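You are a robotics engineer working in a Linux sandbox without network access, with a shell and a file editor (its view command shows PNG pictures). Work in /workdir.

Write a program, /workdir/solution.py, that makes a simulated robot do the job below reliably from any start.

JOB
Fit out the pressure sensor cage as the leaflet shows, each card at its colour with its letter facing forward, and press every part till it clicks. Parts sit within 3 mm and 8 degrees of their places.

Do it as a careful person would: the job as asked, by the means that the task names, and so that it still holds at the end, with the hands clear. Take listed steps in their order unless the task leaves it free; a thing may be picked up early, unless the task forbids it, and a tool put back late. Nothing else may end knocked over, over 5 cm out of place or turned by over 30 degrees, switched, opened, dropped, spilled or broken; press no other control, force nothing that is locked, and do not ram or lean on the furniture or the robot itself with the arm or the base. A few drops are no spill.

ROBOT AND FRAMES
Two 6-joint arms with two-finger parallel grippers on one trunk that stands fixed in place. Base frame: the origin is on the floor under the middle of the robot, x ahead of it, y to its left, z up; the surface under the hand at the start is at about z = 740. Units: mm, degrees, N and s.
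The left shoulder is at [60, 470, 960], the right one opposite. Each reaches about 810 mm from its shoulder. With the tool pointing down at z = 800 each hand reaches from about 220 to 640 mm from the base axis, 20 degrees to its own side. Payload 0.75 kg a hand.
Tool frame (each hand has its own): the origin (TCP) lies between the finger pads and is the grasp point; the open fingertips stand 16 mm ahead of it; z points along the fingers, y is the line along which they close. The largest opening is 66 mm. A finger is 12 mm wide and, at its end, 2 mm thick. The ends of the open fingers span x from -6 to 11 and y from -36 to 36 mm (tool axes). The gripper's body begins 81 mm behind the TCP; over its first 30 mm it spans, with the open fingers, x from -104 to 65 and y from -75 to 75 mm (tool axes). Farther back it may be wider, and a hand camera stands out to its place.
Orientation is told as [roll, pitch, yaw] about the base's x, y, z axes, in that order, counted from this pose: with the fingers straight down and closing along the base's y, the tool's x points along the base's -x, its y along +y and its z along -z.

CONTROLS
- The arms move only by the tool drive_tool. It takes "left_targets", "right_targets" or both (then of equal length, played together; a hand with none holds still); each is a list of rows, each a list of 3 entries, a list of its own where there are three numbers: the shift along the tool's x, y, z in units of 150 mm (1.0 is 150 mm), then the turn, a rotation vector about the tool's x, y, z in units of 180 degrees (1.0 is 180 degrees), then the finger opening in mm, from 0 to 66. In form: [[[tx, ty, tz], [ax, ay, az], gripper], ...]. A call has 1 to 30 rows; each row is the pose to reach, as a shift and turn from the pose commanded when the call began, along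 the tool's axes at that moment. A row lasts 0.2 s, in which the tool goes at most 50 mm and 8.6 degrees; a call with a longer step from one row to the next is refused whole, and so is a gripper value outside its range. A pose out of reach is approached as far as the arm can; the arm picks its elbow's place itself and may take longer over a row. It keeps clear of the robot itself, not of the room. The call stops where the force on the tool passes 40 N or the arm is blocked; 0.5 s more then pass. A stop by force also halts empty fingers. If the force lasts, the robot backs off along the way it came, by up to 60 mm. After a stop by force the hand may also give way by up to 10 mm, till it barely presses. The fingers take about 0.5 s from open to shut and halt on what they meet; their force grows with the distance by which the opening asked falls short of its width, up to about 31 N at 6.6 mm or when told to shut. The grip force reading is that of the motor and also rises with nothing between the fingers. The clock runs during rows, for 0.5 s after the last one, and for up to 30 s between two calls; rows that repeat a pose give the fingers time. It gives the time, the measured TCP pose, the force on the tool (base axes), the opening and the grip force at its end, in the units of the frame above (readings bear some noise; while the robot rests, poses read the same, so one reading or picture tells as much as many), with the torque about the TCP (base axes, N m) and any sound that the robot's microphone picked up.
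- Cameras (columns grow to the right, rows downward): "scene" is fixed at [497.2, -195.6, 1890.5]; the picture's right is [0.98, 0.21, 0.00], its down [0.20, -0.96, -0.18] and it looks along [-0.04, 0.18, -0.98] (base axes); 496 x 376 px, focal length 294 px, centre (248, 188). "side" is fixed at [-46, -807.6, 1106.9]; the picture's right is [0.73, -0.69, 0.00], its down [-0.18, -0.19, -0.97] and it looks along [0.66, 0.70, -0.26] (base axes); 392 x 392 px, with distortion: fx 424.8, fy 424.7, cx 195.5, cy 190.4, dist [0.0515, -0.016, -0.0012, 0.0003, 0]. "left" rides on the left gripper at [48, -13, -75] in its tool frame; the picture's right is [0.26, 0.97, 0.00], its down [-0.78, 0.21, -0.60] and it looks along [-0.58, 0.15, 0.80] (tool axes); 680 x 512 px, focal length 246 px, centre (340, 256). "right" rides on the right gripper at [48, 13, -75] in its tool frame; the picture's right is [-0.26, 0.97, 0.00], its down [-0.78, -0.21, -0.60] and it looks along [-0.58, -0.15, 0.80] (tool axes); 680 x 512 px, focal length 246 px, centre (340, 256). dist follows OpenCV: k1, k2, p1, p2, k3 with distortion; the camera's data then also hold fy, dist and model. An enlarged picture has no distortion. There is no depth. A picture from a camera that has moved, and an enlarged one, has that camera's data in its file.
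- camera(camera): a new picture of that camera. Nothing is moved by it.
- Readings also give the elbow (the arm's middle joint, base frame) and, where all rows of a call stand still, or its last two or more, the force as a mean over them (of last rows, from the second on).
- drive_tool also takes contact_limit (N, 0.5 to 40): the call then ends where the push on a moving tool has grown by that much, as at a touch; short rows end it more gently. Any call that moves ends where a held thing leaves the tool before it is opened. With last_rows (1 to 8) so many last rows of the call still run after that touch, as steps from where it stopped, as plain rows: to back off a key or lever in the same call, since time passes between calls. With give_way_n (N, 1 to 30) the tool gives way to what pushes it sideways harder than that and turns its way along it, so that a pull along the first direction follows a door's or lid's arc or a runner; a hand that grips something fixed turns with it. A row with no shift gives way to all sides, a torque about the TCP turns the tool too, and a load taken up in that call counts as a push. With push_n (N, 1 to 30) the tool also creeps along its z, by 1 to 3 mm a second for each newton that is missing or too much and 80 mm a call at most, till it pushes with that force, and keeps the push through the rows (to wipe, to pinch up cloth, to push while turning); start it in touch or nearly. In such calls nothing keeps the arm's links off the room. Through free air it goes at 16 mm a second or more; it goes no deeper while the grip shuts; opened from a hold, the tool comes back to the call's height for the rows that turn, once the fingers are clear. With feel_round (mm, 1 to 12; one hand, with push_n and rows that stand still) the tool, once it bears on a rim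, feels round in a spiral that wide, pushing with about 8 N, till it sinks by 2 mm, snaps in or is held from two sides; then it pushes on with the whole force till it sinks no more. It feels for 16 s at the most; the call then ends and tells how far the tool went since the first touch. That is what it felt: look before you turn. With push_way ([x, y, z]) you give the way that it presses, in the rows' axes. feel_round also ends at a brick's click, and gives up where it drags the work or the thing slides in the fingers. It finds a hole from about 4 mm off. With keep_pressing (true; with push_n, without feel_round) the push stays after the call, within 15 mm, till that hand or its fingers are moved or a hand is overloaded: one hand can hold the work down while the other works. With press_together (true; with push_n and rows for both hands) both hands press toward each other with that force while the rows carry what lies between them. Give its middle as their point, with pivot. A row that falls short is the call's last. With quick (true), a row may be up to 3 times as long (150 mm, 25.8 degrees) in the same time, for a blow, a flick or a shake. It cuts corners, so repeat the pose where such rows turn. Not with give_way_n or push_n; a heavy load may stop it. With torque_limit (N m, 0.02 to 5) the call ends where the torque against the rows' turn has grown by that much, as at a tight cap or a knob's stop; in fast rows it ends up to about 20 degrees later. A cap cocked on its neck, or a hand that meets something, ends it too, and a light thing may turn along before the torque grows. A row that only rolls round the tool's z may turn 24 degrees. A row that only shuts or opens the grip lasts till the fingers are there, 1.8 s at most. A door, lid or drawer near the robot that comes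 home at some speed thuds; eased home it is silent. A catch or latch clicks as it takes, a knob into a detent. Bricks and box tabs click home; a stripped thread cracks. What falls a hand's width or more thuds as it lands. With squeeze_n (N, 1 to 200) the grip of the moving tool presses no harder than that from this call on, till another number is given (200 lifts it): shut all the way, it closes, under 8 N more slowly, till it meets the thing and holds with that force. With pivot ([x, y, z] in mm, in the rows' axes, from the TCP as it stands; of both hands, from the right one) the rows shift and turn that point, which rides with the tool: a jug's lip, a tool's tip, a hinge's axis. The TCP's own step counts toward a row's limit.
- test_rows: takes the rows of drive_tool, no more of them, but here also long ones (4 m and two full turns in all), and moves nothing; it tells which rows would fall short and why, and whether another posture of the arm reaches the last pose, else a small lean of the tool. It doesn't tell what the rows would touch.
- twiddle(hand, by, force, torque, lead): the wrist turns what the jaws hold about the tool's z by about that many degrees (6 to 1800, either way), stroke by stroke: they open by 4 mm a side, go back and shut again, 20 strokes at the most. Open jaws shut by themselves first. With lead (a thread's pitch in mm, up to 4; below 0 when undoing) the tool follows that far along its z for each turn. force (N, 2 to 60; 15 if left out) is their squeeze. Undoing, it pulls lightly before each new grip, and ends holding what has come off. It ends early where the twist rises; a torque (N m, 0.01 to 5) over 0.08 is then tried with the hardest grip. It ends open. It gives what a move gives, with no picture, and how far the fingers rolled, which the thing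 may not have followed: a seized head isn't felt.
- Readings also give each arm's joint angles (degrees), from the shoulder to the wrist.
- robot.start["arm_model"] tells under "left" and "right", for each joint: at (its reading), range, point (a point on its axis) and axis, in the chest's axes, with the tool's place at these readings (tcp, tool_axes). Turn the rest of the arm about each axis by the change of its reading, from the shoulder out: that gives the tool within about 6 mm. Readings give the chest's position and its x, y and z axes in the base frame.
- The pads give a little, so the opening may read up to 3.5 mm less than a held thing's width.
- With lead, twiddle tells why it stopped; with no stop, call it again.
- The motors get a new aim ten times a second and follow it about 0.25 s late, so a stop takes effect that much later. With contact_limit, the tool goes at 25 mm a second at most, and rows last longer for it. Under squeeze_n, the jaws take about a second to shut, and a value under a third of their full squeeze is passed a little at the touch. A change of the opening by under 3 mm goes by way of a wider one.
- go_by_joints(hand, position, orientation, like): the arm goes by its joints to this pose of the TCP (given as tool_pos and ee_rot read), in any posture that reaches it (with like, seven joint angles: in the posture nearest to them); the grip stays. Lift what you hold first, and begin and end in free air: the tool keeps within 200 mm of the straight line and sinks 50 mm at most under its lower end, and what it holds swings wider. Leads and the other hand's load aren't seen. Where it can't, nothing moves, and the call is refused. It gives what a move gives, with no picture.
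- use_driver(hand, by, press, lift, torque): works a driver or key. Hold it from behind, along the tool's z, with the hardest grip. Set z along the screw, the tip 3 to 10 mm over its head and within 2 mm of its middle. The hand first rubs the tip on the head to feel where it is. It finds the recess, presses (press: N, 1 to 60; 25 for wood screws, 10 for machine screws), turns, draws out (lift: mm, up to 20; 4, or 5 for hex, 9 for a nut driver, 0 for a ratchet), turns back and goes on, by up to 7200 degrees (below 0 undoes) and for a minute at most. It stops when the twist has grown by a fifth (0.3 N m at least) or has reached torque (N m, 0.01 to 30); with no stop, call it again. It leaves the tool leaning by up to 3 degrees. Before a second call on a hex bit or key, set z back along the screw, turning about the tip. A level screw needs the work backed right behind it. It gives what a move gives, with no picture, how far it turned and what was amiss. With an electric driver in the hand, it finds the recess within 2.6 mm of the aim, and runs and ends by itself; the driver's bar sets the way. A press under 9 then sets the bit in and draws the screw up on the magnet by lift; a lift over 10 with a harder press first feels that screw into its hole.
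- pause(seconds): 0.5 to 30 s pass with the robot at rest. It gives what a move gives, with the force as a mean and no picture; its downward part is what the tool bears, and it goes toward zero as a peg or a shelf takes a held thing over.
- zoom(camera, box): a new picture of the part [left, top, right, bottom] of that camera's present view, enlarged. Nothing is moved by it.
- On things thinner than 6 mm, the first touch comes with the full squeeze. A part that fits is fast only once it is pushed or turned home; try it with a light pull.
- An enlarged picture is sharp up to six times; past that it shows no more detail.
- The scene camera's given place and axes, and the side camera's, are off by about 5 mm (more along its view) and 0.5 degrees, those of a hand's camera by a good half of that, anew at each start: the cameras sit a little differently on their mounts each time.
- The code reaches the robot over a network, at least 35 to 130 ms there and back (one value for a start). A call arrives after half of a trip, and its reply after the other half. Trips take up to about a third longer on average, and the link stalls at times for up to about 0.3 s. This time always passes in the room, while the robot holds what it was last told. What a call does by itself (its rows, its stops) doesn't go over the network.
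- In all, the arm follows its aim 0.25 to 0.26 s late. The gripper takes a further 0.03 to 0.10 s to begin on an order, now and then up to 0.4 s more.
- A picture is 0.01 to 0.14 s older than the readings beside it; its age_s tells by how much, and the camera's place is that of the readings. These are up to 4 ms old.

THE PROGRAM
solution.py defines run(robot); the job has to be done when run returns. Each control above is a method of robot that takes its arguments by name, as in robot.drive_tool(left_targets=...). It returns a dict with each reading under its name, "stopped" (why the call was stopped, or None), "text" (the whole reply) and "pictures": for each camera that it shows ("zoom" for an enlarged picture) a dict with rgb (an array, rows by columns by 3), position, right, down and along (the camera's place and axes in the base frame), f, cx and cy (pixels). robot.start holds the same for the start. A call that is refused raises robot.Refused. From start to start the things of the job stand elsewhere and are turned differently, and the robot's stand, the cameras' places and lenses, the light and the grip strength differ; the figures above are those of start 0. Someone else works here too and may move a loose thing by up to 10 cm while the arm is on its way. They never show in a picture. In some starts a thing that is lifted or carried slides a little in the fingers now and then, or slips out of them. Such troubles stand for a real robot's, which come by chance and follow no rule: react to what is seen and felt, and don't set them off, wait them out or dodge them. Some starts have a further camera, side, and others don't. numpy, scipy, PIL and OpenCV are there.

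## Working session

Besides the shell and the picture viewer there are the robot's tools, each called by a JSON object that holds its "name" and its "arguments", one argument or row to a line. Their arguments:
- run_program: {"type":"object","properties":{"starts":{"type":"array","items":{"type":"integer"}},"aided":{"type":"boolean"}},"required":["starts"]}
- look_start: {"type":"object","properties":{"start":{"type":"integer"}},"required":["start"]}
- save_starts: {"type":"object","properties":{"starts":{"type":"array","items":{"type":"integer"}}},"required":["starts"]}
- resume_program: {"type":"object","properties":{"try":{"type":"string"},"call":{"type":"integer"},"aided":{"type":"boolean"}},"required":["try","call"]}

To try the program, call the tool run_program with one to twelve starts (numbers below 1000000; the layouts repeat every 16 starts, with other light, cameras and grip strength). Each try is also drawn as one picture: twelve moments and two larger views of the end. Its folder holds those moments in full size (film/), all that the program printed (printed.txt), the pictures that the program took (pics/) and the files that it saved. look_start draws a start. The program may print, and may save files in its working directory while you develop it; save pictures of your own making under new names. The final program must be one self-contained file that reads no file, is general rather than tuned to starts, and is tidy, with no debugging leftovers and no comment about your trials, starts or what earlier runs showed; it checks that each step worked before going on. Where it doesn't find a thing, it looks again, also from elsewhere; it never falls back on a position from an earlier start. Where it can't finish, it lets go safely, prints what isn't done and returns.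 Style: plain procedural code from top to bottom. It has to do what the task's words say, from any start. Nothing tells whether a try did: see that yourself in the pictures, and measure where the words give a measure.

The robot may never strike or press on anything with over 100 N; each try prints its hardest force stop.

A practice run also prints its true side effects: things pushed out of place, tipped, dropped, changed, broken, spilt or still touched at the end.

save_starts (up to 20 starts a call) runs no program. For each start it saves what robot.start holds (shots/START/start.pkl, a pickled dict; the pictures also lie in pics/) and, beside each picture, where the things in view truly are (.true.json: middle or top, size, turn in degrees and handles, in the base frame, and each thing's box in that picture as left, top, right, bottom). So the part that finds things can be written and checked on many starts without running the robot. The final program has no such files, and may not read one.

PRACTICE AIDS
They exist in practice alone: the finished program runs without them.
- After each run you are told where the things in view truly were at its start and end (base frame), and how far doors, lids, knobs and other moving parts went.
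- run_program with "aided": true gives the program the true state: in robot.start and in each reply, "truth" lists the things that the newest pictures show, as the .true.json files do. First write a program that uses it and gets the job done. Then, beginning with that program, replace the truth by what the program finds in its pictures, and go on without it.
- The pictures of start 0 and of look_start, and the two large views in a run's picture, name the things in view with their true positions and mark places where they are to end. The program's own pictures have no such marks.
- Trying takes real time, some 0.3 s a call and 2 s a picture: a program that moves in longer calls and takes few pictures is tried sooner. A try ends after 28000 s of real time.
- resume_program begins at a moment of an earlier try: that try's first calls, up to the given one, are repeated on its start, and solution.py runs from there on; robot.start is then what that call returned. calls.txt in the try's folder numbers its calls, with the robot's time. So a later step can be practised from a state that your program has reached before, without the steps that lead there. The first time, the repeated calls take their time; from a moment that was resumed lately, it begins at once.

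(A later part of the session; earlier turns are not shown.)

```bash
cd /workdir && cat src/40_parts.py src/60_look.py
```

```text
# ---------------------------------------------------------------- the things of the job

RGB = {"red": (190, 40, 35), "yellow": (220, 180, 25), "green": (35, 140, 65), "blue": (30, 70, 185),
       "orange": (215, 95, 30), "purple": (105, 50, 150), "board": (70, 105, 140), "brass": (170, 130, 55)}
SHADE = {"red": (129, 35, 32), "yellow": (163, 136, 31), "green": (33, 94, 52), "blue": (33, 62, 138),
         "orange": (180, 92, 45), "purple": (92, 58, 135), "board": (66, 88, 114), "black": (34, 36, 40),
         "white": (195, 199, 207), "grey": (100, 107, 122)}
HUE = {name: hue_of(rgb) for name, rgb in RGB.items()}
DARK, BRIGHT = -np.ones(3) / 2.6, np.ones(3) / 2.6


@lru_cache(maxsize=None)
def finger_model(opening):
    """Both fingers in the tool frame, as stacked boxes that hide what lies behind them."""
    model = new_model(2.0)
    for side in (-1, 1):
        def across(*ys):
            return side * (opening / 2 + np.array(ys))
        for z in np.arange(16.0, -58, -5.3):
            back = 20.5 - z
            add_box(model, (-2 - 0.365 * back, 9 + 0.2 * back), across(0.1 * back - 0.9, min(2.4 + 0.445 * back, 27)),
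                    (z - 5.6, z), edges=False)
        add_box(model, (10, 25), across(4.5, 27), (-59, -38), edges=False)
        add_box(model, (10, 28.5), across(5, 27), (-57, -44), edges=False)
        add_box(model, (-22, 22), across(5, 28), (-80, -57), edges=False)
    return model


# The cage's frame: on the table under the plate's middle, x toward its back, y to the left.
SLOT_X, PLATE_TOP, RACK_TOP = 7.3, 14.0, 34.8
SLOT_Y = {"red": 70.05, "yellow": 37.05, "green": 4.0, "blue": -29.0, "black": -66.05}
PIN_X, PIN_Y, COLLAR_TOP, PIN_TOP = -16.9, 93.0, 39.8, 51.5
SOCKET_Y, SOCKET_TOP, HOLDER_TOP = 120.2, 25.7, 31.3
CARD_TOP, NIPPLE_X, BOARD_TOP = 66.0, 12.0, 8.0


def cage_model():
    model = new_model(3.5)
    add_box(model, (-55.2, 55.2), (-140, 140), (0.5, PLATE_TOP), rounding=1.4)
    rack = (PLATE_TOP, RACK_TOP)
    add_box(model, (-33, -27.5), (-100, 100), rack)
    add_box(model, (42.4, 48.1), (-100, 100), rack)
    ends = [100]
    for name, y in SLOT_Y.items():
        half = 13.75 if name == "black" else 9.75
        ends += [y + half, y - half]
        add_label(model, (-44.3, y, PLATE_TOP + 0.1), 8.15 * X, (half + 1.1) * Y, hue=HUE.get(name, DARK), weight=1.5)
        for side in (-1, 1):
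            strip = [(x, y + 4 * side, PLATE_TOP + 0.1) for x in (-16, 30)]
            model["marks"].append(line_rows(*strip, Z, 1e-3 * side * Y, 3.5, hue=DARK, weight=0.5))
    for wall in np.reshape(ends + [-100], (6, 2)):
        add_box(model, (-27.5, 42.4), wall, rack)
    socket = (PLATE_TOP, SOCKET_TOP)
    for side in (-1, 1):
        add_box(model, SLOT_X + side * np.array([16.9, 21.1]), (SOCKET_Y - 13, SOCKET_Y + 13), socket)
        add_box(model, (SLOT_X - 16.9, SLOT_X + 16.9), SOCKET_Y + side * np.array([8.75, 13]), socket)
        add_tube(model, PIN_X, side * PIN_Y, (RACK_TOP, COLLAR_TOP), 5.7, weight=0.6)
        add_tube(model, PIN_X, side * PIN_Y, (COLLAR_TOP, PIN_TOP - 0.6), 3.0, rounding=1.0, weight=0.6)
    add_tube(model, SLOT_X, -SOCKET_Y, (PLATE_TOP, HOLDER_TOP), 10.35, hue=DARK)
    add_spot(model, SLOT_X, -SOCKET_Y, HOLDER_TOP + 0.1, 4.6, hue=DARK)
    return finish_model(model)


def board_model(side):
    """The left board (side 1) has rails for the cards, the right one pegs and a block."""
    model = new_model(5.0)
    add_box(model, (-120, 120), (-130, 130), (0, BOARD_TOP), rounding=1.0, hue=HUE["board"])
    add_label(model, (-110.5, 0, BOARD_TOP + 0.1), 6.2 * X, 55 * Y, weight=0.5)
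    if side > 0:
        for y in (113, 87, 63, 37, 13, -13, -37, -63, -85, -119):
            add_box(model, (-14, 34), (y - 2, y + 2), (BOARD_TOP, 20), edges=False)
    else:
        add_box(model, (-77, -53), (-67, -43), (BOARD_TOP, 26), edges=False)
        for y in (90, 30, -30, -90):
            add_box(model, (2.5, 7.5), (y - 2.5, y + 2.5), (BOARD_TOP, 15), edges=False)
    return finish_model(model)


# The parts' frames: at the middle of the foot, with the axes that they have in the cage.


def card_model(colour):
    model = new_model(2.0)
    half, look = (13, {"hue": DARK, "rounding": 2.2}) if colour == "black" else (9, {"hue": HUE[colour], "rounding": 1.7})
    add_box(model, (-34, 34), (-half, half), (0, 26), **look)
    add_box(model, (-10, 34), (-half, half), (18, CARD_TOP), **look)
    add_label(model, (-10.1, 0, 51), 10 * Z, 7 * Y, hue=BRIGHT)
    if colour == "black":
        add_spot(model, 2, 0, CARD_TOP + 0.3, 2, hue=HUE["green"])
        add_spot(model, 12, 0, CARD_TOP + 0.3, 2, hue=HUE["orange"])
    else:
        add_tube(model, NIPPLE_X, 0, (CARD_TOP, CARD_TOP + 8), 3, rounding=0.7)
    return finish_model(model)


def bar_model():
    model = new_model(3.0)
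    add_box(model, (-7, 7), (-104, 104), (0, 8.2))
    add_box(model, (-5.8, 5.8), (-12.7, 12.7), (7.2, 33.5), rounding=2.3, hue=DARK, weight=2.0)
    for side in (-1, 1):
        add_spot(model, 0, side * PIN_Y, 8.25, 3.65)
    return finish_model(model)


@lru_cache(maxsize=None)
def filter_model():
    model = new_model(1.2)
    add_tube(model, 0, 0, (0, 11.3), 6.55)
    add_tube(model, 0, 0, (11.3, 21.6), 10.5, rounding=0.5)
    add_tube(model, 0, 0, (21.6, 24.5), (10, 2.85), weight=0.3)
    add_tube(model, 0, 0, (24.5, 27.8), 2.85, weight=0.5)
    add_tube(model, 0, 0, (27.8, 33.4), (3.45, 2.3), weight=0.5)
    return finish_model(model)


def terminal_model():
    model = new_model(1.5)
    add_box(model, (-16, 16), (-8, 8), (0, 35.7), rounding=1.6, hue=HUE["orange"])
    for x in (-9.5, 0, 9.5):
        add_spot(model, x, 0, 36.15, 3, hue=-HUE["orange"])
    return finish_model(model)


def fuse_model():
    model = new_model(1.2)
    add_tube(model, 0, 0, (0, 16), 4, weight=0.5)
    add_tube(model, 0, 0, (16, 34), 9.5, rounding=1.0, hue=HUE["purple"])
    return finish_model(model)


def platform_model():
    model = new_model(200.0)
    add_box(model, (-300, 178), (-620, 620), (700, 838))
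    return finish_model(model)


def tip_model():
    """The outlines of the wide open fingers' tips, as the hand's camera sees them."""
    model = new_model(1.5)
    front, edge, rear = np.array([(8.52, 33, 15.39), (8.32, 34.79, 15.39), (-1.33, 32.83, 14.96)])
    heel, knuckle, middle = np.array([(-23.19, 38.96, -45), (15.83, 51.58, -22.4), (0, 41, -12)])
    for side in (-1, 1):
        for a, b in ((front, rear), (rear, heel), (edge, knuckle), (edge, front)):
            a, b, inner = np.array([a, b, middle]) * (1, side, 1)
            face = unit(np.array([48, 0, -75]) - a)
            out = unit(np.cross(b - a, face))
            out *= np.sign(out @ (a - inner))
            model["rows"].append(line_rows(a, b, face, 1e-3 * out, np.sqrt(norm(b - a) / 3), hue=DARK))
    return finish_model(model)


def new_thing(name, model, colour, **more):
    """The colour is what its biggest patch looks like beside a table of grey 140."""
    usual = {"pose": None, "last": np.array([400.0, 0, 740]), "sure": False, "seated": False, "side": 0,
             "big": model["radius"] > 140, "turns": [0], "rests": [np.eye(4)]}
    return SimpleNamespace(name=name, model=model, colour=np.array(SHADE[colour]), **{**usual, **more})


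def new_part(name, model, colour, seat, depth, grips, rests, turns=(0,)):
    """A part goes depth mm into its seat (cage frame) and looks the same after each of its turns.

    A grip is the point between the pads, the closing axis, the width and a cost.
    A rest is a turn from upright in which the part can lie.
    """
    rests = [pose(R=turn(v)) for v in [0 * Z] + rests]
    rests = [pose(-Z * apply(T, model["corners"])[:, 2].min()) @ T for T in rests]
    return new_thing(name, model, colour, seat=flat_pose(*seat), depth=depth, grips=grips, holds=None, rests=rests,
                     turns=list(turns))


def new_parts():
    """The parts in the leaflet's order."""
    parts, round_part = [], range(0, 360, 15)
    for colour, y in SLOT_Y.items():
        grips = [((8, 0, 58), Y, 26 if colour == "black" else 18, 0), ((12, 0, 56), X, 44, 12)]
        parts.append(new_part(colour + " card", card_model(colour), colour, (SLOT_X, y, PLATE_TOP),
                              RACK_TOP - PLATE_TOP, grips, [90 * X, -90 * X, 90 * Y]))
    grips = [((0, 0, 23), Y, 25.4, 0), ((0, 0, 23), X, 11.6, 6)]
    parts.append(new_part("lock bar", bar_model(), "black", (PIN_X, 0, COLLAR_TOP), PIN_TOP - COLLAR_TOP,
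                          grips, [92 * Y], (0, 180)))
    for colour in list(SLOT_Y)[:4]:
        seat = SLOT_X + NIPPLE_X, SLOT_Y[colour], PLATE_TOP + CARD_TOP
        parts.append(new_part(f"filter of the {colour} card", filter_model(), "white", seat, 8,
                              [((0, 0, 16.5), Y, 21, 0)], [90 * Y], round_part))
    grips = [((0, 0, 26), Y, 16, 0), ((0, 0, 26), X, 32, 3)]
    parts.append(new_part("terminal block", terminal_model(), "orange", (SLOT_X, SOCKET_Y, PLATE_TOP),
                          SOCKET_TOP - PLATE_TOP, grips, [90 * X, 90 * Y, 180 * X], (0, 180)))
    parts.append(new_part("fuse carrier", fuse_model(), "purple", (SLOT_X, -SOCKET_Y, HOLDER_TOP - 16), 16,
                          [((0, 0, 26), Y, 19, 0)], [90 * Y, 180 * Y], round_part))
    return parts


# ---------------------------------------------------------------- looking with a hand

ERROR_SPREAD = np.r_[[2.0] * 6, [5] * 3, [0.5] * 3, [3] * 3, [1] * 3]
BEST_VIEW = unit((-0.27, 0, 0.96))  # from a hand's camera, just past the fingertips


def middle_of(thing, T=None):
    return apply(thing.pose if T is None else T, thing.model["bounds"].mean(0))


def corners_of(thing):
    return apply(thing.pose, thing.model["corners"])


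def put(thing, T, sure=True):
    """Notes a thing's pose (None where it is unknown); seated parts go with the cage."""
    thing.pose, thing.sure = T, sure and T is not None
    if T is not None:
        thing.last = middle_of(thing)
    for part in bot.parts if thing is bot.cage else ():
        if part.seated:
            part.pose = None if T is None else T @ part.seat


def zoom_on(camera, lens, points, margin):
    """An enlarged view of the points (base frame) and of margin mm round them."""
    seen = apply(inv(lens["pose"]), points)
    pixels = lens["size"] / 2 + lens["f"] * seen[:, :2] / np.maximum(seen[:, 2:], 20)
    border = margin * lens["f"] / max(np.median(seen[:, 2]), 20)
    low, high = np.clip([pixels.min(0) - border, pixels.max(0) + border], 0, lens["size"])
    half = lens["size"] * np.clip(np.max((high - low) / lens["size"]), 1 / 6, 1) / 2
    centre = np.clip((low + high) / 2, half, lens["size"] - half)
    box = [int(round(edge)) for edge in np.r_[centre - half, centre + half]]
    reply = ask("camera", camera=camera) if half[0] > 0.45 * lens["size"][0] else ask("zoom", camera=camera, box=box)
    return {**make_view(reply["pictures"].get("zoom") or reply["pictures"][camera]), "pose": lens["pose"], "covers": []}


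def hand_view(arm, points, margin):
    view = zoom_on(arm.name, {**LENS, "pose": tool_pose(arm) @ arm.mount}, points, margin)
    view["covers"] = [(finger_model(round(gap_of(arm))), inv(arm.mount))]
    return view


def covers_of(view, thing, T):
    """What may hide the thing at T in the view, as models with their poses in the camera's frame."""
    size = norm(np.ptp(thing.model["bounds"], axis=0)) / 2
    near = [t for t in bot.things if t is not thing and t.pose is not None
            and distances(t.model, apply(inv(t.pose), [middle_of(thing, T)]))[0] < size + 110]
    return view["covers"] + [(t.model, inv(view["pose"]) @ t.pose) for t in near]


def spread_of(R, shifts, turns):
    """The covariance of a pose with these deviations along and about the axes that R takes it to."""
    both = np.kron(np.eye(2), R[:3, :3])
    return both.T @ np.diag(np.r_[shifts, turns] ** 2) @ both


def fit_resting(views, thing, guesses, span, height=2.0, lean=0.7):
    """Finds a thing that rests like one of the guesses, up to span mm from it; gives the share seen and the pose."""
    camera = views[0]["pose"]
    covers = covers_of(views[0], thing, guesses[0])
    grain = np.clip(span / 25, 0.7, 2.5)
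    found = search_pose(views[0], thing.model, [inv(camera) @ T for T in guesses], span, covers, grain)
    if not found:
        return 0.0, guesses[0], np.zeros((6, 6))
    T = camera @ found[0][1]
    ray = middle_of(thing, T) - camera[:3, 3]
    T = inv(camera) @ pose(ray * (middle_of(thing, guesses[0])[2] - middle_of(thing, T)[2]) / ray[2]) @ T
    spread = spread_of(guesses[0], (15, 15, height), (lean, lean, 10))
    T, information, share, count = fit_pose(views, thing.model, T, T, spread, 2.5 * grain + 1.5, covers)
    return share * min(1, count / 40), camera @ T, information


def turned(thing, T, yaws):
    """The pose turned about the upright through the thing's middle."""
    middle = middle_of(thing, T)
    return [flat_pose(*middle, yaw) @ pose(-middle) @ T for yaw in yaws]


def measure_mount(arm, picture):
    """Finds how the camera sits on the hand from the open fingertips in its picture."""
    view, given = make_view(picture), inv(MOUNT[arm.name])
    spread = np.diag([1.5, 1.5, 2.5, 0.2, 0.2, 0.2]) ** 2
    starts = [given @ pose(d) for d in product((-3, 0, 3), (-3, 0, 3), (-4, 0, 4))]
    fits = [fit_pose([view], tip_model(), T, given, spread, 2.5) for T in starts]
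    T, _, share, _ = max(fits, key=lambda fit: fit[2])
    if share > 0.8:
        arm.mount = inv(T)
    return share > 0.8


def adjoint(T):
    """Takes a small shift and turn from the frame T to the frame that T is given in."""
    R = T[:3, :3]
    return np.block([[R, np.radians(np.cross(T[:3, 3], R.T).T)], [np.zeros((3, 3)), R]])


def add_sight(arm, thing, T, information):
    """Notes where a big flat thing stood in the hand's picture, and corrects the arm's error by all such notes.

    Gives the worst disagreement among them, in standard deviations.
    """
    seen = inv(tool_pose(arm)) @ T
    covariance = adjoint(seen) @ inv(information + 1e-5 * np.eye(6)) @ adjoint(seen).T + np.diag([0.6] * 3 + [0.15] * 3) ** 2
    arm.sights.append((read_joints(arm), seen, np.linalg.cholesky(inv(covariance)).T, thing.stay))
    stays = list({id(sight[3]): sight[3] for sight in arm.sights}.values())

    def residuals(x):
        places = {id(stay): place for stay, place in zip(stays, x[18:].reshape(-1, 3))}
        misses = [x[:18] / ERROR_SPREAD] + [(places[id(stay)] - stay.place) / stay.doubt for stay in stays]
        for q, seen, whiten, stay in arm.sights:
            x0, y0, yaw = places[id(stay)]
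            misses.append(whiten @ to_six(inv(true_tool(arm, q, x[:18])) @ flat_pose(x0, y0, TABLE, yaw) @ inv(seen)))
        return np.concatenate(misses)

    start = np.concatenate([arm.error] + [stay.place for stay in stays])
    solution = least_squares(residuals, start, loss="soft_l1", f_scale=2, x_scale="jac", max_nfev=6)
    arm.error = solution.x[:18]
    put(thing, tool_pose(arm) @ seen)
    return np.abs(solution.fun).max()


def new_stay(thing, doubt):
    """Begins a time in which the thing stands still, at a place known to within the doubt (mm)."""
    thing.stay = SimpleNamespace(place=np.r_[thing.pose[:2, 3], yaw_of(thing.pose)], doubt=doubt * np.array([1, 1, 0.15]))


def level(T):
    return flat_pose(*T[:2, 3], TABLE, yaw_of(T))


def tilted(heading, tilt, roll):
    """Tool axes: leaning by the tilt toward the heading, with the camera turned by the roll from behind."""
    return about(2, heading) @ about(1, -tilt) @ about(2, roll) @ DOWN


def heading_to(arm, point):
    return np.degrees(np.arctan2(*(point - arm.shoulder)[1::-1]))


def viewpoint(arm, point, distance, tilt, roll):
    """A tool pose whose camera has the point in good view, leaning more where the arm is too short."""
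    for lean in range(tilt, 60, 5):
        R = tilted(heading_to(arm, point), lean, roll * np.sign(arm.shoulder[1]))
        T = pose(point - R @ (arm.mount[:3, 3] + distance * BEST_VIEW), R)
        if span_of(arm, T) < SPAN - 8:
            break
    T = within_reach(arm, T)
    cramped = distance < 400 and room_for(apply(T, carried_points(arm))) < 25
    return viewpoint(arm, point, distance + 30, tilt, roll) if cramped else T


def calibrate(arm, board):
    """Learns the arm's error by looking at its board and at the cage in several postures; tells whether the looks agree."""
    arm.sights, arm.error, misfit = [], np.zeros(18), np.inf
    board = bot.cage if board.pose is None else board
    for thing, distance, tilt, roll in ((board, 370, 5, 0), (board, 330, 25, -60), (board, 330, 15, 75),
                                        (bot.cage, 300, 15, 110), (bot.cage, 270, 10, 45), (bot.cage, 300, 35, -20)):
        travel(arm, viewpoint(arm, thing.pose[:3, 3], distance, tilt, roll))
        margin, span, height, lean = (20, 25, 5, 1.5) if len(arm.sights) > 2 else (45, 50, 15, 4)
        view = hand_view(arm, corners_of(thing), margin)
        guesses = turned(thing, level(thing.pose), (0, -3, 3, -6, 6))
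        share, T, information = fit_resting([view], thing, guesses, span, height, lean)
        if share > 0.6:
            misfit = add_sight(arm, thing, T, information)
    return len(arm.sights) > 4 and misfit < 7
```

```bash
cd /workdir && cat src/65_find.py src/70_plan.py
```

```text
# ---------------------------------------------------------------- finding things on the table

CELL = 2.0
PLAN = np.dstack([*np.mgrid[190:880:CELL, -660:660:CELL], np.full((345, 660), TABLE + 15)])  # a grid over the table


def scene_view():
    """The scene camera's picture at four times its size, sharp where it shows the table."""
    picture = ask("camera", camera="scene")["pictures"]["scene"]
    axes = Rotation.from_matrix(np.transpose([picture[key] for key in ("right", "down", "along")])).as_matrix()
    camera, (height, width) = pose(picture["position"], axes), picture["rgb"].shape[:2]
    rgb = cv2.resize(picture["rgb"], None, fx=4, fy=4, interpolation=cv2.INTER_CUBIC)
    tiles = project(make_view(picture), apply(inv(camera), PLAN[15:-25, 30:-30])) * 4 // (width, height)
    for i, j in np.unique(np.clip(tiles, 0, 3).reshape(-1, 2), axis=0).astype(int).tolist():
        box = [i * width // 4, j * height // 4, (i + 1) * width // 4, (j + 1) * height // 4]
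        tile = ask("zoom", camera="scene", box=box)["pictures"]["zoom"]["rgb"]
        rgb[j * height:(j + 1) * height, i * width:(i + 1) * width] = cv2.resize(tile, (width, height))
    return {**make_view({"rgb": rgb, **{key: 4 * picture[key] for key in ("f", "cx", "cy")}}), "pose": camera, "covers": []}


def cropped(view, point, radius):
    """The piece of the view within so many mm of the point."""
    seen = apply(inv(view["pose"]), point)
    half = radius * view["f"] / max(seen[2], 30)
    size = view["rgb"].shape[1::-1]
    low = np.clip(project(view, seen) - half, 0, np.subtract(size, 16)).astype(int)
    high = np.clip(project(view, seen) + half, low + 16, size).astype(int)
    return {**view, "rgb": view["rgb"][low[1]:high[1], low[0]:high[0]], "c": view["c"] - low}


def seen_from_above(view):
    """The logarithms of the view's colours on the table's grid, with the table (and what isn't shown) at grey 140."""
    pixels = project(view, apply(inv(view["pose"]), PLAN)).astype(np.float32)
    plan = cv2.remap(view["rgb"], pixels, None, cv2.INTER_LINEAR, borderMode=cv2.BORDER_REPLICATE)
    shown = np.all((pixels > 0) & (pixels < view["rgb"].shape[1::-1]), axis=2)
    bare = shown.copy()
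    for thing in [bot.cage] + bot.boards:
        if thing.pose is not None:
            bare &= ~shadow_of(view, corners_of(thing))
    table = np.median(plan[bare], axis=0) if bare.sum() > 100 else 140
    return np.log(25 + np.where(shown[..., None], plan * 140 / table, 140)).astype(np.float32)


def shadow_of(view, points):
    """The cells of the grid that a body with these corners covers in the view."""
    eye = view["pose"][:3, 3]
    cells = (eye + (points - eye) * (PLAN[0, 0, 2] - eye[2]) / np.minimum(points[:, 2:] - eye[2], -20) - PLAN[0, 0]) / CELL
    mask = np.zeros(PLAN.shape[:2], np.uint8)
    return cv2.fillConvexPoly(mask, cv2.convexHull(cells[:, 1::-1].round().astype(np.int32)), 1) > 0


def busyness(plan):
    """Near 1 where the plan has edges."""
    return np.minimum(cv2.morphologyEx(plan.mean(2), cv2.MORPH_GRADIENT, np.ones((3, 3))) / 0.3, 1)


def leaflet_cells(plan):
    """The leaflet is the busiest stretch of its width at the back of the table."""
    x, y = PLAN[..., 0], PLAN[..., 1]
    middle = y[0, np.convolve(busyness(plan)[x[:, 0] > 790].mean(0), np.ones(int(450 / CELL)), "same").argmax()]
    return (x > 735) & (np.abs(y - middle) < 215 + 0.2 * (x - 735))


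def unexplained(view):
    """0 in the cells that show the leaflet, an arm or a known thing; little on labels and where looks were in vain."""
    free = 1.0 - bot.leaflet
    bodies = [corners_of(t) for t in [bot.cage] + bot.parts if t.pose is not None]
    for board in (b for b in bot.boards if b.pose is not None):
        free[shadow_of(view, apply(board.pose, list(product((-118, -103), (-57, 57), [BOARD_TOP]))))] = 0.3
        if board.side < 0:
            bodies.append(apply(board.pose, list(product((-78, -52), (-68, -42), (BOARD_TOP, 26)))))
    for arm in bot.arms if not view["covers"] else ():
        bodies.append(apply(tool_pose(arm), np.vstack([hand_points(66), hand_points(66) - 120 * Z])))
    for body in bodies:
        free[shadow_of(view, body)] = 0
    for point in bot.vain_looks:
        free[shadow_of(view, point + list(product((-16, 16), (-16, 16), [0])))] *= 0.3
    return free


def likely_spots(plan, free, thing):
    """Where the plan has patches of the thing's colour: (likeness, point) pairs, the best first."""
    wanted = np.log(thing.colour + 25)
    lighter = plan.mean(2) - wanted.mean()
    tint, wanted = plan - plan.mean(2, keepdims=True), wanted - wanted.mean()
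    if norm(wanted) > 0.2:
        paler = np.log(norm(tint, axis=2) / norm(wanted) + 0.01)
        like = np.exp(-(angle_between(tint, wanted) / 20) ** 2 - (paler / 0.75) ** 2 - (lighter / 0.7) ** 2)
    else:
        like = np.exp(-(norm(tint - wanted, axis=2) / 0.22) ** 2 - (lighter / 0.5) ** 2)
    if thing is bot.cage:
        like *= 2 * busyness(plan)
    elif thing.colour.min() > 140:
        narrow, wide = (cv2.morphologyEx(lighter.astype(np.float32), cv2.MORPH_OPEN, np.ones((k, k))) for k in (3, 15))
        like *= np.clip((narrow - wide - 0.03) / 0.15, 0, 1)
    sides = np.sort(np.ptp(thing.model["bounds"], axis=0)) / CELL
    size = 1.3 * sides[1] if thing.big else sides[:2].mean()
    like = cv2.GaussianBlur(like * free, (0, 0), 0.3 * size)
    peaks = np.argwhere((like == cv2.dilate(like, np.ones((int(1.3 * size),) * 2))) & (like > 0.1))
    spots = [(like[i, j], PLAN[i, j]) for i, j in peaks if PLAN[i, j, 1] * thing.side >= 0]
    return sorted(spots, key=lambda pair: -pair[0])[:10]


def floor_at(point):
    """The height of the table or the board at the point."""
    boards = [board for board in bot.boards if board.pose is not None]
    return TABLE + BOARD_TOP * any(np.all(np.abs(apply(inv(b.pose), point)[:2]) < (121, 131)) for b in boards)


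def recognise(view, thing, spot, span):
    """Fits the thing near the spot in each way that it can rest; gives the best share and pose."""
    big, eye = thing.big, view["pose"][:3, 3]
    view = cropped(view, spot, span + 1.3 * thing.model["radius"] + 10)
    fits = []
    for rest in thing.rests:
        middle = middle_of(thing, rest)
        height = (TABLE if big else floor_at(spot)) + middle[2]
        T = pose(eye + (spot - eye) * (height - eye[2]) / (spot[2] - eye[2]) - middle) @ rest
        sweep = 90 if big else 360 / len(thing.turns) if abs(rest[2, 2]) > 0.9 else 360
        yaws = np.arange(-sweep / 2, sweep / 2, np.clip(400 / thing.model["radius"], 3, 15))
        for half in np.array_split(yaws, 1 + (sweep > 180)):
            share, found, _ = fit_resting([view], thing, turned(thing, T, half), span, *((3, 0.4) if big else (3, 2)))
            fits.append((share - 0.04 * (rest[2, 2] < 0.9), found))
    return max(fits, key=lambda fit: fit[0])


def find_things(view):
    """Gives a pose to each missing thing that the view shows well enough."""
    plan = seen_from_above(view)
    if bot.leaflet is None:
        bot.leaflet = leaflet_cells(plan)
    missing = [t for t in bot.things if t.pose is None and not t.seated and not any(t is arm.held for arm in bot.arms)]
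    missing.sort(key=lambda thing: thing.colour.min() > 140)
    for _, group in groupby(missing, key=lambda thing: id(thing.model)):
        group, found = list(group), []
        thing = group[0]
        span = 70 if thing.big else 0.3 * min(thing.model["radius"], 70) + 4
        for like, spot in likely_spots(plan, unexplained(view), thing):
            if len(found) < len(group) or like ** 0.3 > found[len(group) - 1][0]:
                share, T = recognise(view, thing, spot, span)
                if share * like ** 0.3 > 0.45:
                    found = sorted(found + [(share * like ** 0.3, T)], key=lambda pair: -pair[0])
                    found = [a for k, a in enumerate(found)
                             if all(norm(middle_of(thing, a[1]) - middle_of(thing, b[1])) > 17 for b in found[:k])]
        for thing, (_, T) in zip(group, found):
            put(thing, level(T) if thing.big else T, sure=False)
            if thing.big:
                new_stay(thing, 25 if view["covers"] else 3)


def survey():
    """Brings all poses up to date from the scene camera."""
    make_way_for(None)
    view = scene_view()
    for thing in bot.things:
        if thing.pose is not None and not thing.seated:
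            piece = cropped(view, middle_of(thing), thing.model["radius"] + 25)
            if fit_resting([piece], thing, [thing.pose], 12)[0] < 0.5:
                put(thing, None)
    find_things(view)


def go_and_view(point, distance, roll):
    """Takes the nearer empty hand to where it sees the point, and gives that arm."""
    arm = min(bot.arms, key=lambda arm: (arm.held is not None, norm(point - arm.shoulder)))
    make_way_for(arm)
    arm.opening = 66
    travel(arm, viewpoint(arm, point, distance, 5, roll))
    return arm


def search(thing):
    """Looks for a missing thing with the scene camera, then with the hands, outward from where it last was."""
    survey()
    spots = [np.array([x, y, TABLE]) for x in (290, 470, 650) for y in (-480, -250, 0, 250, 480)]
    spots = [thing.last] + sorted(spots, key=lambda spot: norm(spot - thing.last))
    for spot, roll in [(spots[0], 120)] + [(spot, 0) for spot in spots]:
        if thing.pose is None:
            arm = go_and_view(spot, 330, roll)
            find_things(hand_view(arm, [spot], 400 if thing.big else 140))


def inspect(thing):
    """Sees from close by, if need be from a second side, exactly where and how the thing rests."""
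    for roll in (0, 120):
        arm = go_and_view(thing.last, 300 if thing.big else 230, roll)
        view = hand_view(arm, corners_of(thing), 35)
        share, T = recognise(view, thing, thing.last, 25)
        if share > (0.72 if roll == 0 else 0.55):
            return put(thing, T)
    bot.vain_looks += [] if thing.big else [thing.last]
    put(thing, None)


def locate(thing):
    """Makes sure of a thing's pose."""
    for _ in range(4):
        if thing.pose is None:
            search(thing)
        if thing.pose is not None and not thing.sure:
            inspect(thing)
        if thing.sure:
            return
    raise Trouble(f"the {thing.name} is not to be found")


# ---------------------------------------------------------------- choosing how to hold and where to set down

SPARE = 12.0  # how much wider than a thing the fingers come at it
RELEASE = 7.0  # how much wider they open to let go of it
STOP_COST = 30.0  # for setting a part down and taking it anew


def holds_on(model, grips):
    """Every way to hold the model: the tool's poses in its frame, the widths and the costs."""
    holds = []
    for (centre, axis, width, cost), side, angle in product(grips, (1, -1), range(-180, 180, 5)):
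        along = turn(axis * angle) @ -Z
        R = np.c_[np.cross(side * axis, along), side * axis, along]
        for depth, extra in ((8, 0), (5, 3), (2.5, 7)):
            T = pose(centre - R @ (3, 0, 16 - depth), R)
            if distances(model, apply(T, hand_points(round(width + 4)))).min() > 1.5:
                holds.append((T, width, cost + extra))
    return [np.array(column) for column in zip(*holds)]


def posture_cost(arm, T):
    q = joints_of(arm, T)
    if abs(q[3]) > 150 or abs(q[5]) > 165 or not 12 < q[4] < 120 or q[2] > 150:
        return np.inf
    tilt = angle_between(T[:3, 2], -Z)
    return (0.1 * tilt + (tilt / 22) ** 2 + 25 * abs(T[2, 1]) + 2 * (q[5] / 110) ** 2 + (q[3] / 70) ** 2
            + 0.25 * max(0, span_of(arm, T) - 570))


def options_at(arm, holds, place, turns, spare, ignored):
    """For each hold on a thing at this place: the cost and the tool's pose, with the best of the thing's turns."""
    poses, widths, _ = holds
    costs, best = np.full(len(poses), np.inf), np.zeros(poses.shape)
    for spin in turns:
        tools = place @ flat_pose(0, 0, 0, spin) @ poses
        reached = np.maximum(span_of(arm, tools), span_of(arm, pose(30 * Z) @ tools)) < SPAN
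        for k in np.flatnonzero(reached & (tools[:, 2, 2] < -0.4) & (np.abs(tools[:, 2, 1]) < 0.55)):
            cost = posture_cost(arm, tools[k])
            if cost < costs[k]:
                room = room_for(apply(tools[k], hand_points(round(widths[k] + spare))), ignored)
                cost += 0.25 * max(0, 8 - room) ** 2 if room > 1.5 else np.inf
            if cost < costs[k]:
                costs[k], best[k] = cost, tools[k]
    return costs, best


def flat_view_cost(tools, seat):
    """A seat that the hand's camera sees at a flat angle is hard to hit."""
    eyes = tools[:, :3, 3] + tools[:, :3, :3] @ (48, 0, -75)
    return np.maximum(angle_between(eyes - seat[:3, 3], Z) - 40, 0) ** 2 / 6


def footprint(thing, T):
    return apply(T, thing.model["corners"]) * (1, 1, 0) + (TABLE + 4) * Z


def free_places(part, now, barred=None):
    """Places on the bare table where the part can wait, upright or lying as it does now: near each arm and between them."""
    grid = np.mgrid[270:520:25, -450:451:25].reshape(2, -1).T
    steady = [rest for rest in part.rests if rest[2, 2] > -0.5]
    rests = [part.rests[0], min(steady, key=lambda rest: angle_between(rest[2, :3], now[2, :3]))]
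    places = []
    for rest in rests[:1 if rests[0] is rests[1] else 2]:
        alike = len(part.turns) if abs(rest[2, 2]) > 0.9 else 1
        for wish, yaw in product(((340, 300), (340, -300), (430, 0)), np.arange(0, 360 / alike, 30)):
            for x, y in grid[np.argsort(norm(grid - wish, axis=1))[:90]]:
                T = flat_pose(x, y, TABLE, yaw) @ rest
                if gap_to_things(footprint(part, T), [part]) > 35 and not (barred and barred(part, T)):
                    places.append(T)
                    break
    return places


def plan_step(part, goal, barred=None):
    """The first move on the cheapest way to the goal: the arm, the hold, its width and both tool poses.

    With barred (a test of a place), the move only takes the part to a place that is not barred.
    """
    def options(place, spare):
        both = [options_at(arm, part.holds, place, part.turns, spare, [part]) for arm in bot.arms]
        return [np.concatenate(column) for column in zip(*both)]

    part.holds = part.holds or holds_on(part.model, part.grips)
    own = np.tile(part.holds[2], len(bot.arms))
    (taking, tools), places, ends = options(part.pose, SPARE), [goal], [options(goal, RELEASE)]
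    ends[0][0] += flat_view_cost(ends[0][1], goal)
    totals = (taking + own + ends[0][0] + (np.inf if barred else 0))[None]
    if totals.min() > STOP_COST + 12:
        places += free_places(part, part.pose, barred)
        ends += [options(place, SPARE) for place in places[1:]]
        costs = np.array([end[0] for end in ends])
        steps = np.array([np.min(costs + own + row, axis=1) for row in costs]) + STOP_COST
        onward = np.r_[0, steps[1:, 0]]
        onward = np.minimum(onward, np.min(steps + onward, axis=1))
        onward = np.r_[np.inf, np.minimum(onward[1:], 999)] if barred else onward
        totals = taking + own + costs + onward[:, None]
    place, k = np.unravel_index(totals.argmin(), totals.shape)
    if not np.isfinite(totals[place, k]):
        return None
    arm, hold = divmod(k, len(part.holds[0]))
    return SimpleNamespace(arm=bot.arms[arm], hold=part.holds[0][hold], width=part.holds[1][hold], final=place == 0,
                           start=tools[k], end=ends[place][1][k], cost=totals[place, k])
```

```bash
cd /workdir && cat src/80_handle.py src/88_cage.py dev/logs.py dev/short.py dev/ed.py dev/build.sh
```

```text
# ---------------------------------------------------------------- taking and setting down

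PADS = np.array([3.0, 0, 8])  # the middle of the grip, in the tool frame


def look_at(arm, thing, span=12, view=None):
    """Corrects the pose of a resting thing from the hand's picture; tells whether it was seen there."""
    view = view or hand_view(arm, corners_of(thing), span + 4)
    if arm.held is not None:
        view = {**view, "covers": view["covers"] + [(arm.held.model, inv(arm.mount) @ arm.hold)]}
    round_part = len(thing.turns) > 2 and abs(thing.pose[2, 2]) > 0.9
    guesses = turned(thing, thing.pose, (0,) if round_part else (0, -4, 4, -8, 8))
    share, T, _ = fit_resting([view], thing, guesses, span, lean=1.5)
    put(thing, T if share > 0.55 else thing.pose, sure=share > 0.55)
    return thing.sure


def look_at_held(arm, view=None):
    """Corrects how the part lies between the fingers; tells whether it was seen there."""
    model = arm.held.model
    view = view or hand_view(arm, apply(tool_pose(arm) @ arm.hold, model["corners"]), 10)
    slides = [(0, 0, 0)] + list(product((-6, 0, 6), (-3, 3, 9), range(-30, 31, 10)))
    best, hold = 0.5, None
    for x, z, angle in slides:
        guess = pose(PADS + (x, 0, z), turn(angle * Y)) @ pose(-PADS) @ arm.hold
        prior, spread = inv(arm.mount) @ guess, spread_of(guess, (3, 0.7, 3), (1.5, 5, 1.5))
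        T, _, share, count = fit_pose([view], model, prior, prior, spread, 4, view["covers"])
        share = share * min(1, count / 40) - 0.05 * (z != 0)
        if share > best:
            best, hold = share, arm.mount @ T
        if z == 0 and share > 0.8:
            break
    arm.hold = arm.hold if hold is None else hold
    return hold is not None


def approach(arm, thing, hold, opening):
    """Looks at the thing from just short of the hold, then brings the open fingers there."""
    make_way_for(arm)
    arm.opening = opening
    for _ in range(3):
        expected = thing.pose @ hold
        travel(arm, within_reach(arm, expected @ pose(-45 * Z)))
        if not look_at(arm, thing):
            raise Trouble(f"the {thing.name} is not where it was")
        goal = thing.pose @ hold
        if norm((goal - expected)[:3, 3]) < 7:
            break
    if span_of(arm, goal) > SPAN + 5:
        raise Trouble(f"the {thing.name} lies too far for this hold")
    thing.sure = False
    move(arm, goal @ pose(-16 * Z), speed=90)
    settle(arm, goal @ pose(-16 * Z), 16 * Z, 1.5, 3, tries=3)
    move(arm, goal, speed=50)
    if not settle(arm, goal, PADS, 1.2, 1.2, tries=4) and norm(miss_of(arm, goal, PADS)) > 4:
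        back_off(arm)
        raise Trouble(f"the fingers did not get round the {thing.name}")


def back_off(arm):
    move(arm, within_reach(arm, tool_pose(arm) @ pose(-45 * Z)), speed=100)


def let_go(arm, spare):
    arm.held = None
    set_opening(arm, min(66, arm.width + spare))
    back_off(arm)


def grip(arm, thing, hold, width):
    approach(arm, thing, hold, width + SPARE)
    arm.width = width
    set_opening(arm, 0, rows=4)
    if not -4 < gap_of(arm) - width < 2:
        let_go(arm, SPARE + max(0, gap_of(arm) - width))
        raise Trouble(f"the fingers missed the {thing.name}")


def take(part, step):
    """Grips and lifts the part as the step says; gives the pose in which the step leaves the part."""
    arm = step.arm
    grip(arm, part, inv(part.pose) @ step.start, step.width)
    arm.held, arm.hold, arm.origin = part, inv(step.hold), (part.pose, tool_pose(arm))
    put(part, None)
    move(arm, within_reach(arm, pose(24 * Z) @ tool_pose(arm)), speed=80)
    return step.end @ arm.hold


def option_for(arm, place, spare):
    """The cost and the tool's pose for bringing the held part to the place."""
    costs, tools = options_at(arm, (inv(arm.hold)[None], [arm.width], None), place, arm.held.turns, spare, [arm.held])
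    return costs[0], tools[0]


def suited(arm, place, planned, spare):
    """The place, turned anew if the tool can't come to it as planned any more."""
    change = to_six(inv(planned) @ place @ inv(arm.hold))
    if norm(change[:3]) < 12 and norm(change[3:]) < 7:
        return place
    cost, tool = option_for(arm, place, spare)
    if not np.isfinite(cost):
        raise Trouble(f"the {arm.held.name} has to be taken anew")
    return tool @ arm.hold


def set_down(arm, place, goal):
    """Lowers the held part onto the table, with the tool near the goal, and lets go of it."""
    part = arm.held
    middle = apply(inv(goal), middle_of(part, place))
    travel(arm, pose(5 * Z) @ goal, speed=120)
    settle(arm, pose(5 * Z) @ goal, middle, 3, 3, tries=2)
    for _ in range(6):
        if dip(arm, middle, 5) < 1 and miss_of(arm, goal, middle)[2] < 3:
            break
    put(part, pose(miss_of(arm, goal, middle) * (1, 1, 0)) @ place, sure=False)
    let_go(arm, SPARE + 4)
    look_at(arm, part)


def stage(arm, place):
    """Carries the held part to a place where it can wait or be taken anew."""
    planned = place @ inv(arm.hold)
    travel(arm, within_reach(arm, pose(25 * Z) @ planned))
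    look_at_held(arm)
    place = suited(arm, place, planned, SPARE)
    set_down(arm, place, place @ inv(arm.hold))


def free_hand(arm):
    """Ends whatever hold the hand has: a part goes onto a free place, or else back to where it came from."""
    part = arm.held
    if part is not None and gap_of(arm) > 2.5:
        arm.width = gap_of(arm)
        look_at_held(arm)
        options = [option_for(arm, place, SPARE) for place in free_places(part, tool_pose(arm) @ arm.hold)]
        cost, goal = min(options + [(1e9, None)], key=lambda option: option[0])
        set_down(arm, *(arm.origin if goal is None else (goal @ arm.hold, goal)))
    elif part is not None:
        part.last = tool_pose(arm)[:3, 3] * (1, 1, 0) + TABLE * Z
        arm.held = None
        set_opening(arm, SPARE)
    elif arm.opening == 0:
        let_go(arm, RELEASE)


# ---------------------------------------------------------------- moving the cage
# Where it stands, the hands reach the cage only at a slant, so it is drawn near for the work and pushed back after it.


def in_the_way(part, T):
    """Whether the part at T lies on the cage's way to the work place."""
    ends = [apply(bot.cage.pose, list(product((-80, 0), (-165, 165), [0]))),
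            apply(bot.work, list(product((-90, 75), (-185, 185), [0])))]
    way = cv2.convexHull(np.vstack(ends)[:, :2].astype(np.float32))
    return any(cv2.pointPolygonTest(way, point, False) >= 0 for point in footprint(part, T)[::5, :2].tolist())


def clear_the_way():
    """Takes one part off the cage's way; tells whether the way was clear."""
    for part in bot.parts:
        if part.pose is not None and in_the_way(part, part.pose):
            locate(part)
            if in_the_way(part, part.pose) and move_aside(part, in_the_way):
                return False
    return True


def haul(arm, T):
    """Slides the cage with the hand till the tool is at the pose, making up for what the joints give."""
    push(arm, PADS, -6 * unit(miss_of(arm, T, PADS) * (1, 1, 0)))
    left, stalls = np.inf, 0
    while stalls < 3:
        before, left = left, norm(miss_of(arm, T, PADS)[:2])
        stalls += before - left < 5
        q = read_joints(arm)
        step = between(arm, q, joints_for(arm, T), min(1, 35 / left)) - q
        if left < 8 or not drive(arm, list(np.linspace(arm.aim, arm.aim + step, 4)[1:]), free=False):
            break
    push(arm, PADS, 0 * Z)


def near_enough(T, limit):
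    return norm((bot.cage.pose - T)[:2, 3]) < limit and abs(wrap(yaw_of(bot.cage.pose) - yaw_of(T))) < 20


def draw_cage_near():
    """Draws the cage to the work place by one of its dividers; tells whether it is there."""
    cage = bot.cage
    locate(cage)
    if near_enough(bot.work, 30):
        return True
    if not clear_the_way():
        return False
    holds = holds_on(cage.model, [((x, y, 28), Y, 13.5, 0.3 * abs(y)) for y in (20.5, -12.5) for x in (-12, 5)])
    costs = [holds[2] + options_at(arm, holds, cage.pose, [0], SPARE, [])[0]
             + options_at(arm, holds, bot.work, [0], SPARE, bot.things)[0] for arm in bot.arms]
    side, k = np.unravel_index(np.argmin(costs), np.shape(costs))
    if not np.isfinite(costs[side][k]):
        put(cage, None)
        raise Trouble("there is no way to take hold of the cage")
    arm, bot.home = bot.arms[side], level(cage.pose) if bot.home is None else bot.home
    grip(arm, cage, holds[0][k], 13.5)
    hold = inv(cage.pose) @ tool_pose(arm)
    haul(arm, bot.work @ hold)
    put(cage, level(tool_pose(arm) @ inv(hold)), sure=False)
    let_go(arm, RELEASE)
    return look_at(arm, cage, 25) and near_enough(bot.work, 30)


def push_cage_back():
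    """Pushes the cage back with the open fingertips on its front wall; tells whether it is where it stood."""
    cage = bot.cage
    locate(cage)
    if near_enough(bot.home, 35):
        return True
    way = (bot.home - cage.pose)[:2, 3]
    goal = flat_pose(*bot.home[:2, 3], TABLE, np.clip(np.degrees(np.arctan2(way[1], way[0])), -12, 12))
    holds = [pose((-37, 0, 26), tilted(0, tilt, 0)) @ pose((2.5, 0, -16)) for tilt in range(15, 50, 5)]
    holds = np.array(holds), np.full(len(holds), 60), None
    arm = min(bot.arms, key=lambda arm: norm(goal[:3, 3] - arm.shoulder))
    first, last = options_at(arm, holds, cage.pose, [0], 0, [])[0], options_at(arm, holds, goal, [0], 0, bot.things)[0]
    if not np.isfinite(first.min() + last.min()):
        raise Trouble("there is no way to push the cage")
    approach(arm, cage, holds[0][first.argmin()], 60)
    haul(arm, goal @ holds[0][last.argmin()])
    put(cage, level(tool_pose(arm) @ inv(holds[0][last.argmin()])) @ pose(-4 * X), sure=False)
    move(arm, pose(-12 * X) @ tool_pose(arm), speed=60)
    back_off(arm)
    return look_at(arm, cage, 25) and near_enough(bot.home, 35)

import pickle,time,os,traceback
np.set_printoptions(precision=2,suppress=True,linewidth=200)
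def plog(*a): print(f"{bot.reading['time_s']:6.1f}",*a,file=open('log.txt','a'))
DEV=SimpleNamespace(view=None,fit=None,rim=None,n=0,real=time.time())
_ask=ask
def ask(control,**kw):
    r=_ask(control,**kw)
    extra=[l for l in r['text'].split('\n') if l.startswith(('heard','stopped')) or 'out of reach' in l]
    if extra: plog('  !',control,*[e[:110] for e in extra])
    return r
_drive=drive
def drive(arm,aims,free=True,**kw):
    try: return _drive(arm,aims,free,**kw)
    finally:
        q=read_joints(arm); more=''
        if DEV.rim is not None and arm.held is not None:
            m=miss_of(arm,DEV.rim,arm.hold[:3,3]); r=unit((DEV.rim[:3,3]-arm.shoulder)*(1,1,0))
            more=f'miss {np.array([m@r,m@np.cross(Z,r),m[2],turn_of(tool_pose(arm)@inv(DEV.rim))[2]])}'
        import sys
        f=sys._getframe(1); names=[]
        while f and len(names)<2: names.append(f.f_code.co_name); f=f.f_back
        plog('    .',arm.name[0],'/'.join(names),len(aims),tool_pose(arm)[:3,3].round(1),'F',sensed(arm,'wrist_force'),'w',gap_of(arm),more)
def note(kind,thing,T,share,was):
    view=DEV.view; d=np.r_[T[:3,3]-was[:3,3],turn_of(T@inv(was))]
    pickle.dump(dict(kind=kind,name=thing.name,rgb=view['rgb'].astype(np.uint8),f=view['f'],c=view['c'],cam=view['pose'],T=T,was=was,t=bot.reading['time_s'],
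        covers=[(None,P) for m,P in view['covers']],things={t.name:t.pose for t in bot.things}),open(f'note{DEV.n:03d}.pkl','wb'))
    plog(f'#{DEV.n}',kind,thing.name,f'share {share:.2f} moved',d.round(1),'at',T[:3,3].round(1),'up',T[2,2].round(2)); DEV.n+=1
_hand_view=hand_view
def hand_view(*a): DEV.view=_hand_view(*a); return DEV.view
_fit_resting=fit_resting
def fit_resting(*a,**k): DEV.fit=_fit_resting(*a,**k); return DEV.fit
_fit_pose=fit_pose
def fit_pose(*a,**k): r=_fit_pose(*a,**k); DEV.shares.append(r[2]); return r
DEV.shares=[]
_look_at=look_at
def look_at(arm,thing,span=12,view=None):
    was=thing.pose; ok=_look_at(arm,thing,span,view); DEV.view=view or DEV.view; note('look',thing,DEV.fit[1],DEV.fit[0],was); return ok
_look_at_held=look_at_held
def look_at_held(arm,view=None):
    was=tool_pose(arm)@arm.hold; DEV.shares=[]; ok=_look_at_held(arm,view); DEV.view=view or DEV.view
    note('held' if len(DEV.shares)==1 else f'held({DEV.shares[0]:.2f})',arm.held,tool_pose(arm)@arm.hold,max(DEV.shares),was); return ok
_recognise=recognise
def recognise(view,thing,spot,span):
    r=_recognise(view,thing,spot,span)
    if span==25 and thing.pose is not None: note('inspect',thing,r[1],r[0],thing.pose)
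    elif r[0]>.45: plog('    . find',thing.name,f'{r[0]:.2f}',r[1][:3,3].round(),round(r[1][2,2],1))
    return r
_find_things=find_things
def find_things(view):
    gone=[t for t in bot.things if t.pose is None]; _find_things(view); DEV.n+=1
    pickle.dump(dict(view={**view,'rgb':view['rgb'].astype(np.uint8),'covers':[(None,P) for m,P in view['covers']]},gone=[t.name for t in gone],things=[(t.name,t.pose,t.seated) for t in bot.things],
        reading={k:v for k,v in bot.reading.items() if k!='pictures'}),open(f'find{DEV.n-1:03d}.pkl','wb'))
    plog(f'#{DEV.n-1} FIND','hand' if view['covers'] else 'scene',*[f'{t.name[:6]}:{None if t.pose is None else middle_of(t).round().astype(int)}' for t in gone])
_add_sight=add_sight
def add_sight(arm,thing,*a): r=_add_sight(arm,thing,*a); plog('    . sight',arm.name,thing.name,round(r,1)); DEV.misfit=r; return r
_calibrate=calibrate
def calibrate(arm,board): r=_calibrate(arm,board); plog('calib',arm.name,r,len(arm.sights),round(DEV.misfit,1),arm.error[:6]); return r
_plan_step=plan_step
def plan_step(part,goal,barred=None):
    t=time.time(); s=_plan_step(part,goal,barred)
    plog('==',part.name,'None' if s is None else f'{s.arm.name} cost {s.cost:.0f} final {s.final} w {s.width} tilts {angle_between(s.start[:3,2],-Z):.0f} {angle_between(s.end[:3,2],-Z):.0f} to {s.end[:2,3].round()}',f'({time.time()-t:.0f}s, real {time.time()-DEV.real:.0f})'); return s
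_enter=enter
def enter(arm,rim,reach):
    DEV.rim=rim; DEV.rub=''; r=_enter(arm,rim,reach); m=miss_of(arm,rim,arm.hold[:3,3]); d=unit((rim[:3,3]-arm.shoulder)*(1,1,0))
    plog('  TRY',arm.held.name[:6],'IN' if r else '--',DEV.rub,np.array([m@d,m@np.cross(Z,d),m[2]]).round(1)); return r
_rub=rub
def rub(*a): DEV.rub='rub'; return _rub(*a)
_check_seat=check_seat
def check_seat(arm,part,l): DEV.rim=None; _check_seat(arm,part,l); plog('SEATED' if part.seated else 'NOT SEATED',part.name)
_Trouble=Trouble
class Trouble(_Trouble):
    def __init__(s,m): DEV.rim=None; plog('TROUBLE',m); super().__init__(m)
import sys,re,glob
# usage: short.py RUN [t0 t1 [level]]  level 0: events, 1: + looks, 2: + moves
for run in sorted(glob.glob(f'runs/{sys.argv[1]}*')):
    a,b=(float(sys.argv[2]),float(sys.argv[3])) if len(sys.argv)>3 else (0,1e9); v=int(sys.argv[4]) if len(sys.argv)>4 else 0
    print('-----',run); out=[]
    for l in open(run+'/log.txt').read().split('\n'):
        try: t=float(l[:6])
        except: continue
        body=l[7:]
        if not a<=t<=b or (body.startswith('    .') and v<2): continue
        m=re.search(r'share (\S+)',body)
        if v<1 and ((m and float(m[1])>=.7 and 'held(' not in body) or body.endswith('heard: snap')): continue
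        l=re.sub(r' +',' ',l).replace('[ ','[').replace(' ]',']').replace(' card','').replace('filter of the','filter').strip()
        if v<1 and 'TRY' in l: out[-1]+=' |'+l.split('TRY')[1].split(' ',2)[2].replace('filter','').strip(); continue
        if v<1 and body.startswith('SEATED'): out[-1]+=f' SEATED {t:.0f}'; continue
        out.append(l)
    print('\n'.join(out))
def sub(path, old, new, count=1):
    path=[p for p in __import__('glob').glob('/workdir/src/*.py') if path in p][0] if not path.startswith(('dev','/')) else path
    s=open(path).read(); assert s.count(old)>=1,(path,old); open(path,'w').write(s.replace(old,new,count))
def swap(path, name, new):
    import re
    path=[p for p in __import__('glob').glob('/workdir/src/*.py') if path in p][0]
    s=open(path).read(); m=re.search(r'^def '+name+r'\(.*?(?=^\S|\Z)',s,re.S|re.M) if False else re.search(r'^def '+name+r'\([^\n]*\n(?:[ \t][^\n]*\n|\n(?=[ \t]))*',s,re.M)
    open(path,'w').write(s[:m.start()]+new.strip('\n')+'\n'+s[m.end():] if new else s[:m.start()]+s[m.end():].lstrip('\n'))
#!/bin/bash
# usage: dev/build.sh [extra files...]  -> solution.py = src/* + extras
cd /workdir
cat src/[0-9]*.py "$@" > solution.py
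python -m py_compile solution.py && wc -l solution.py
```

```bash
cd /workdir && ls runs | tail -5; grep -n "lock bar" runs/018_start8/log.txt | grep -v "#" | head -30; grep -n "heard" runs/018_start8/log.txt | head -40
```

```text
016_start3
017_start3
017_start8
018_start3
018_start8
11:   6.1     . find lock bar 0.93 [ 727. -266.  739.] 1.0
385: 424.6 == lock bar right cost 58 final False w 25.4 tilts 36 40 to [ 352. -300.] (6s, real 625)
401: 457.4 == lock bar right cost 6 final True w 25.4 tilts 10 10 to [308.  39.] (2s, real 665)
427: 488.1 NOT SEATED lock bar
428: 488.1 == lock bar right cost 8 final True w 25.4 tilts 11 10 to [307.  37.] (2s, real 713)
463: 520.4 NOT SEATED lock bar
464: 520.4 == lock bar right cost 9 final True w 25.4 tilts 11 11 to [306.  37.] (2s, real 764)
495: 548.2 NOT SEATED lock bar
496: 548.2 == lock bar right cost 9 final True w 25.4 tilts 11 10 to [306.  37.] (2s, real 807)
527: 576.3 NOT SEATED lock bar
528: 576.3 == lock bar left cost 9 final True w 25.4 tilts 11 11 to [306.  37.] (3s, real 852)
563: 618.9 NOT SEATED lock bar
564: 618.9 == lock bar right cost 8 final True w 25.4 tilts 13 15 to [306.  37.] (2s, real 910)
597: 659.9 NOT SEATED lock bar
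598: 659.9 == lock bar left cost 9 final True w 25.4 tilts 11 11 to [305.  37.] (2s, real 966)
631: 699.6 NOT SEATED lock bar
632: 699.6 == lock bar right cost 9 final True w 25.4 tilts 10 10 to [305.  37.] (2s, real 1020)
667: 745.4 SEATED lock bar
150: 178.4   ! drive_tool heard: snap
188: 214.2   ! drive_tool heard: snap
246: 269.0   ! drive_tool heard: snap
298: 320.5   ! drive_tool heard: snap
374: 412.0   ! drive_tool heard: snap
419: 483.6   ! drive_tool heard: snap
422: 485.7   ! drive_tool heard: pop
455: 515.8   ! drive_tool heard: snap
458: 517.8   ! drive_tool heard: pop
485: 540.9   ! drive_tool heard: snap
491: 546.8   ! drive_tool heard: pop
519: 571.6   ! drive_tool heard: snap
522: 573.7   ! drive_tool heard: pop
537: 599.1   ! drive_tool heard: snap
539: 600.8   ! drive_tool heard: pop
555: 614.2   ! drive_tool heard: snap
559: 617.4   ! drive_tool heard: pop
572: 640.6   ! drive_tool heard: snap
574: 642.3   ! drive_tool heard: pop
589: 655.2   ! drive_tool heard: snap
593: 658.4   ! drive_tool heard: pop
605: 681.4   ! drive_tool heard: snap
607: 683.0   ! drive_tool heard: pop
623: 694.9   ! drive_tool heard: snap
627: 698.2   ! drive_tool heard: pop
660: 740.7   ! drive_tool heard: snap
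687: 775.7   ! drive_tool heard: snap
729: 821.3   ! drive_tool heard: snap
775: 874.6   ! drive_tool heard: snap
822: 931.5   ! drive_tool heard: snap
873: 997.9   ! drive_tool heard: snap
907:1040.8   ! drive_tool heard: snap
```

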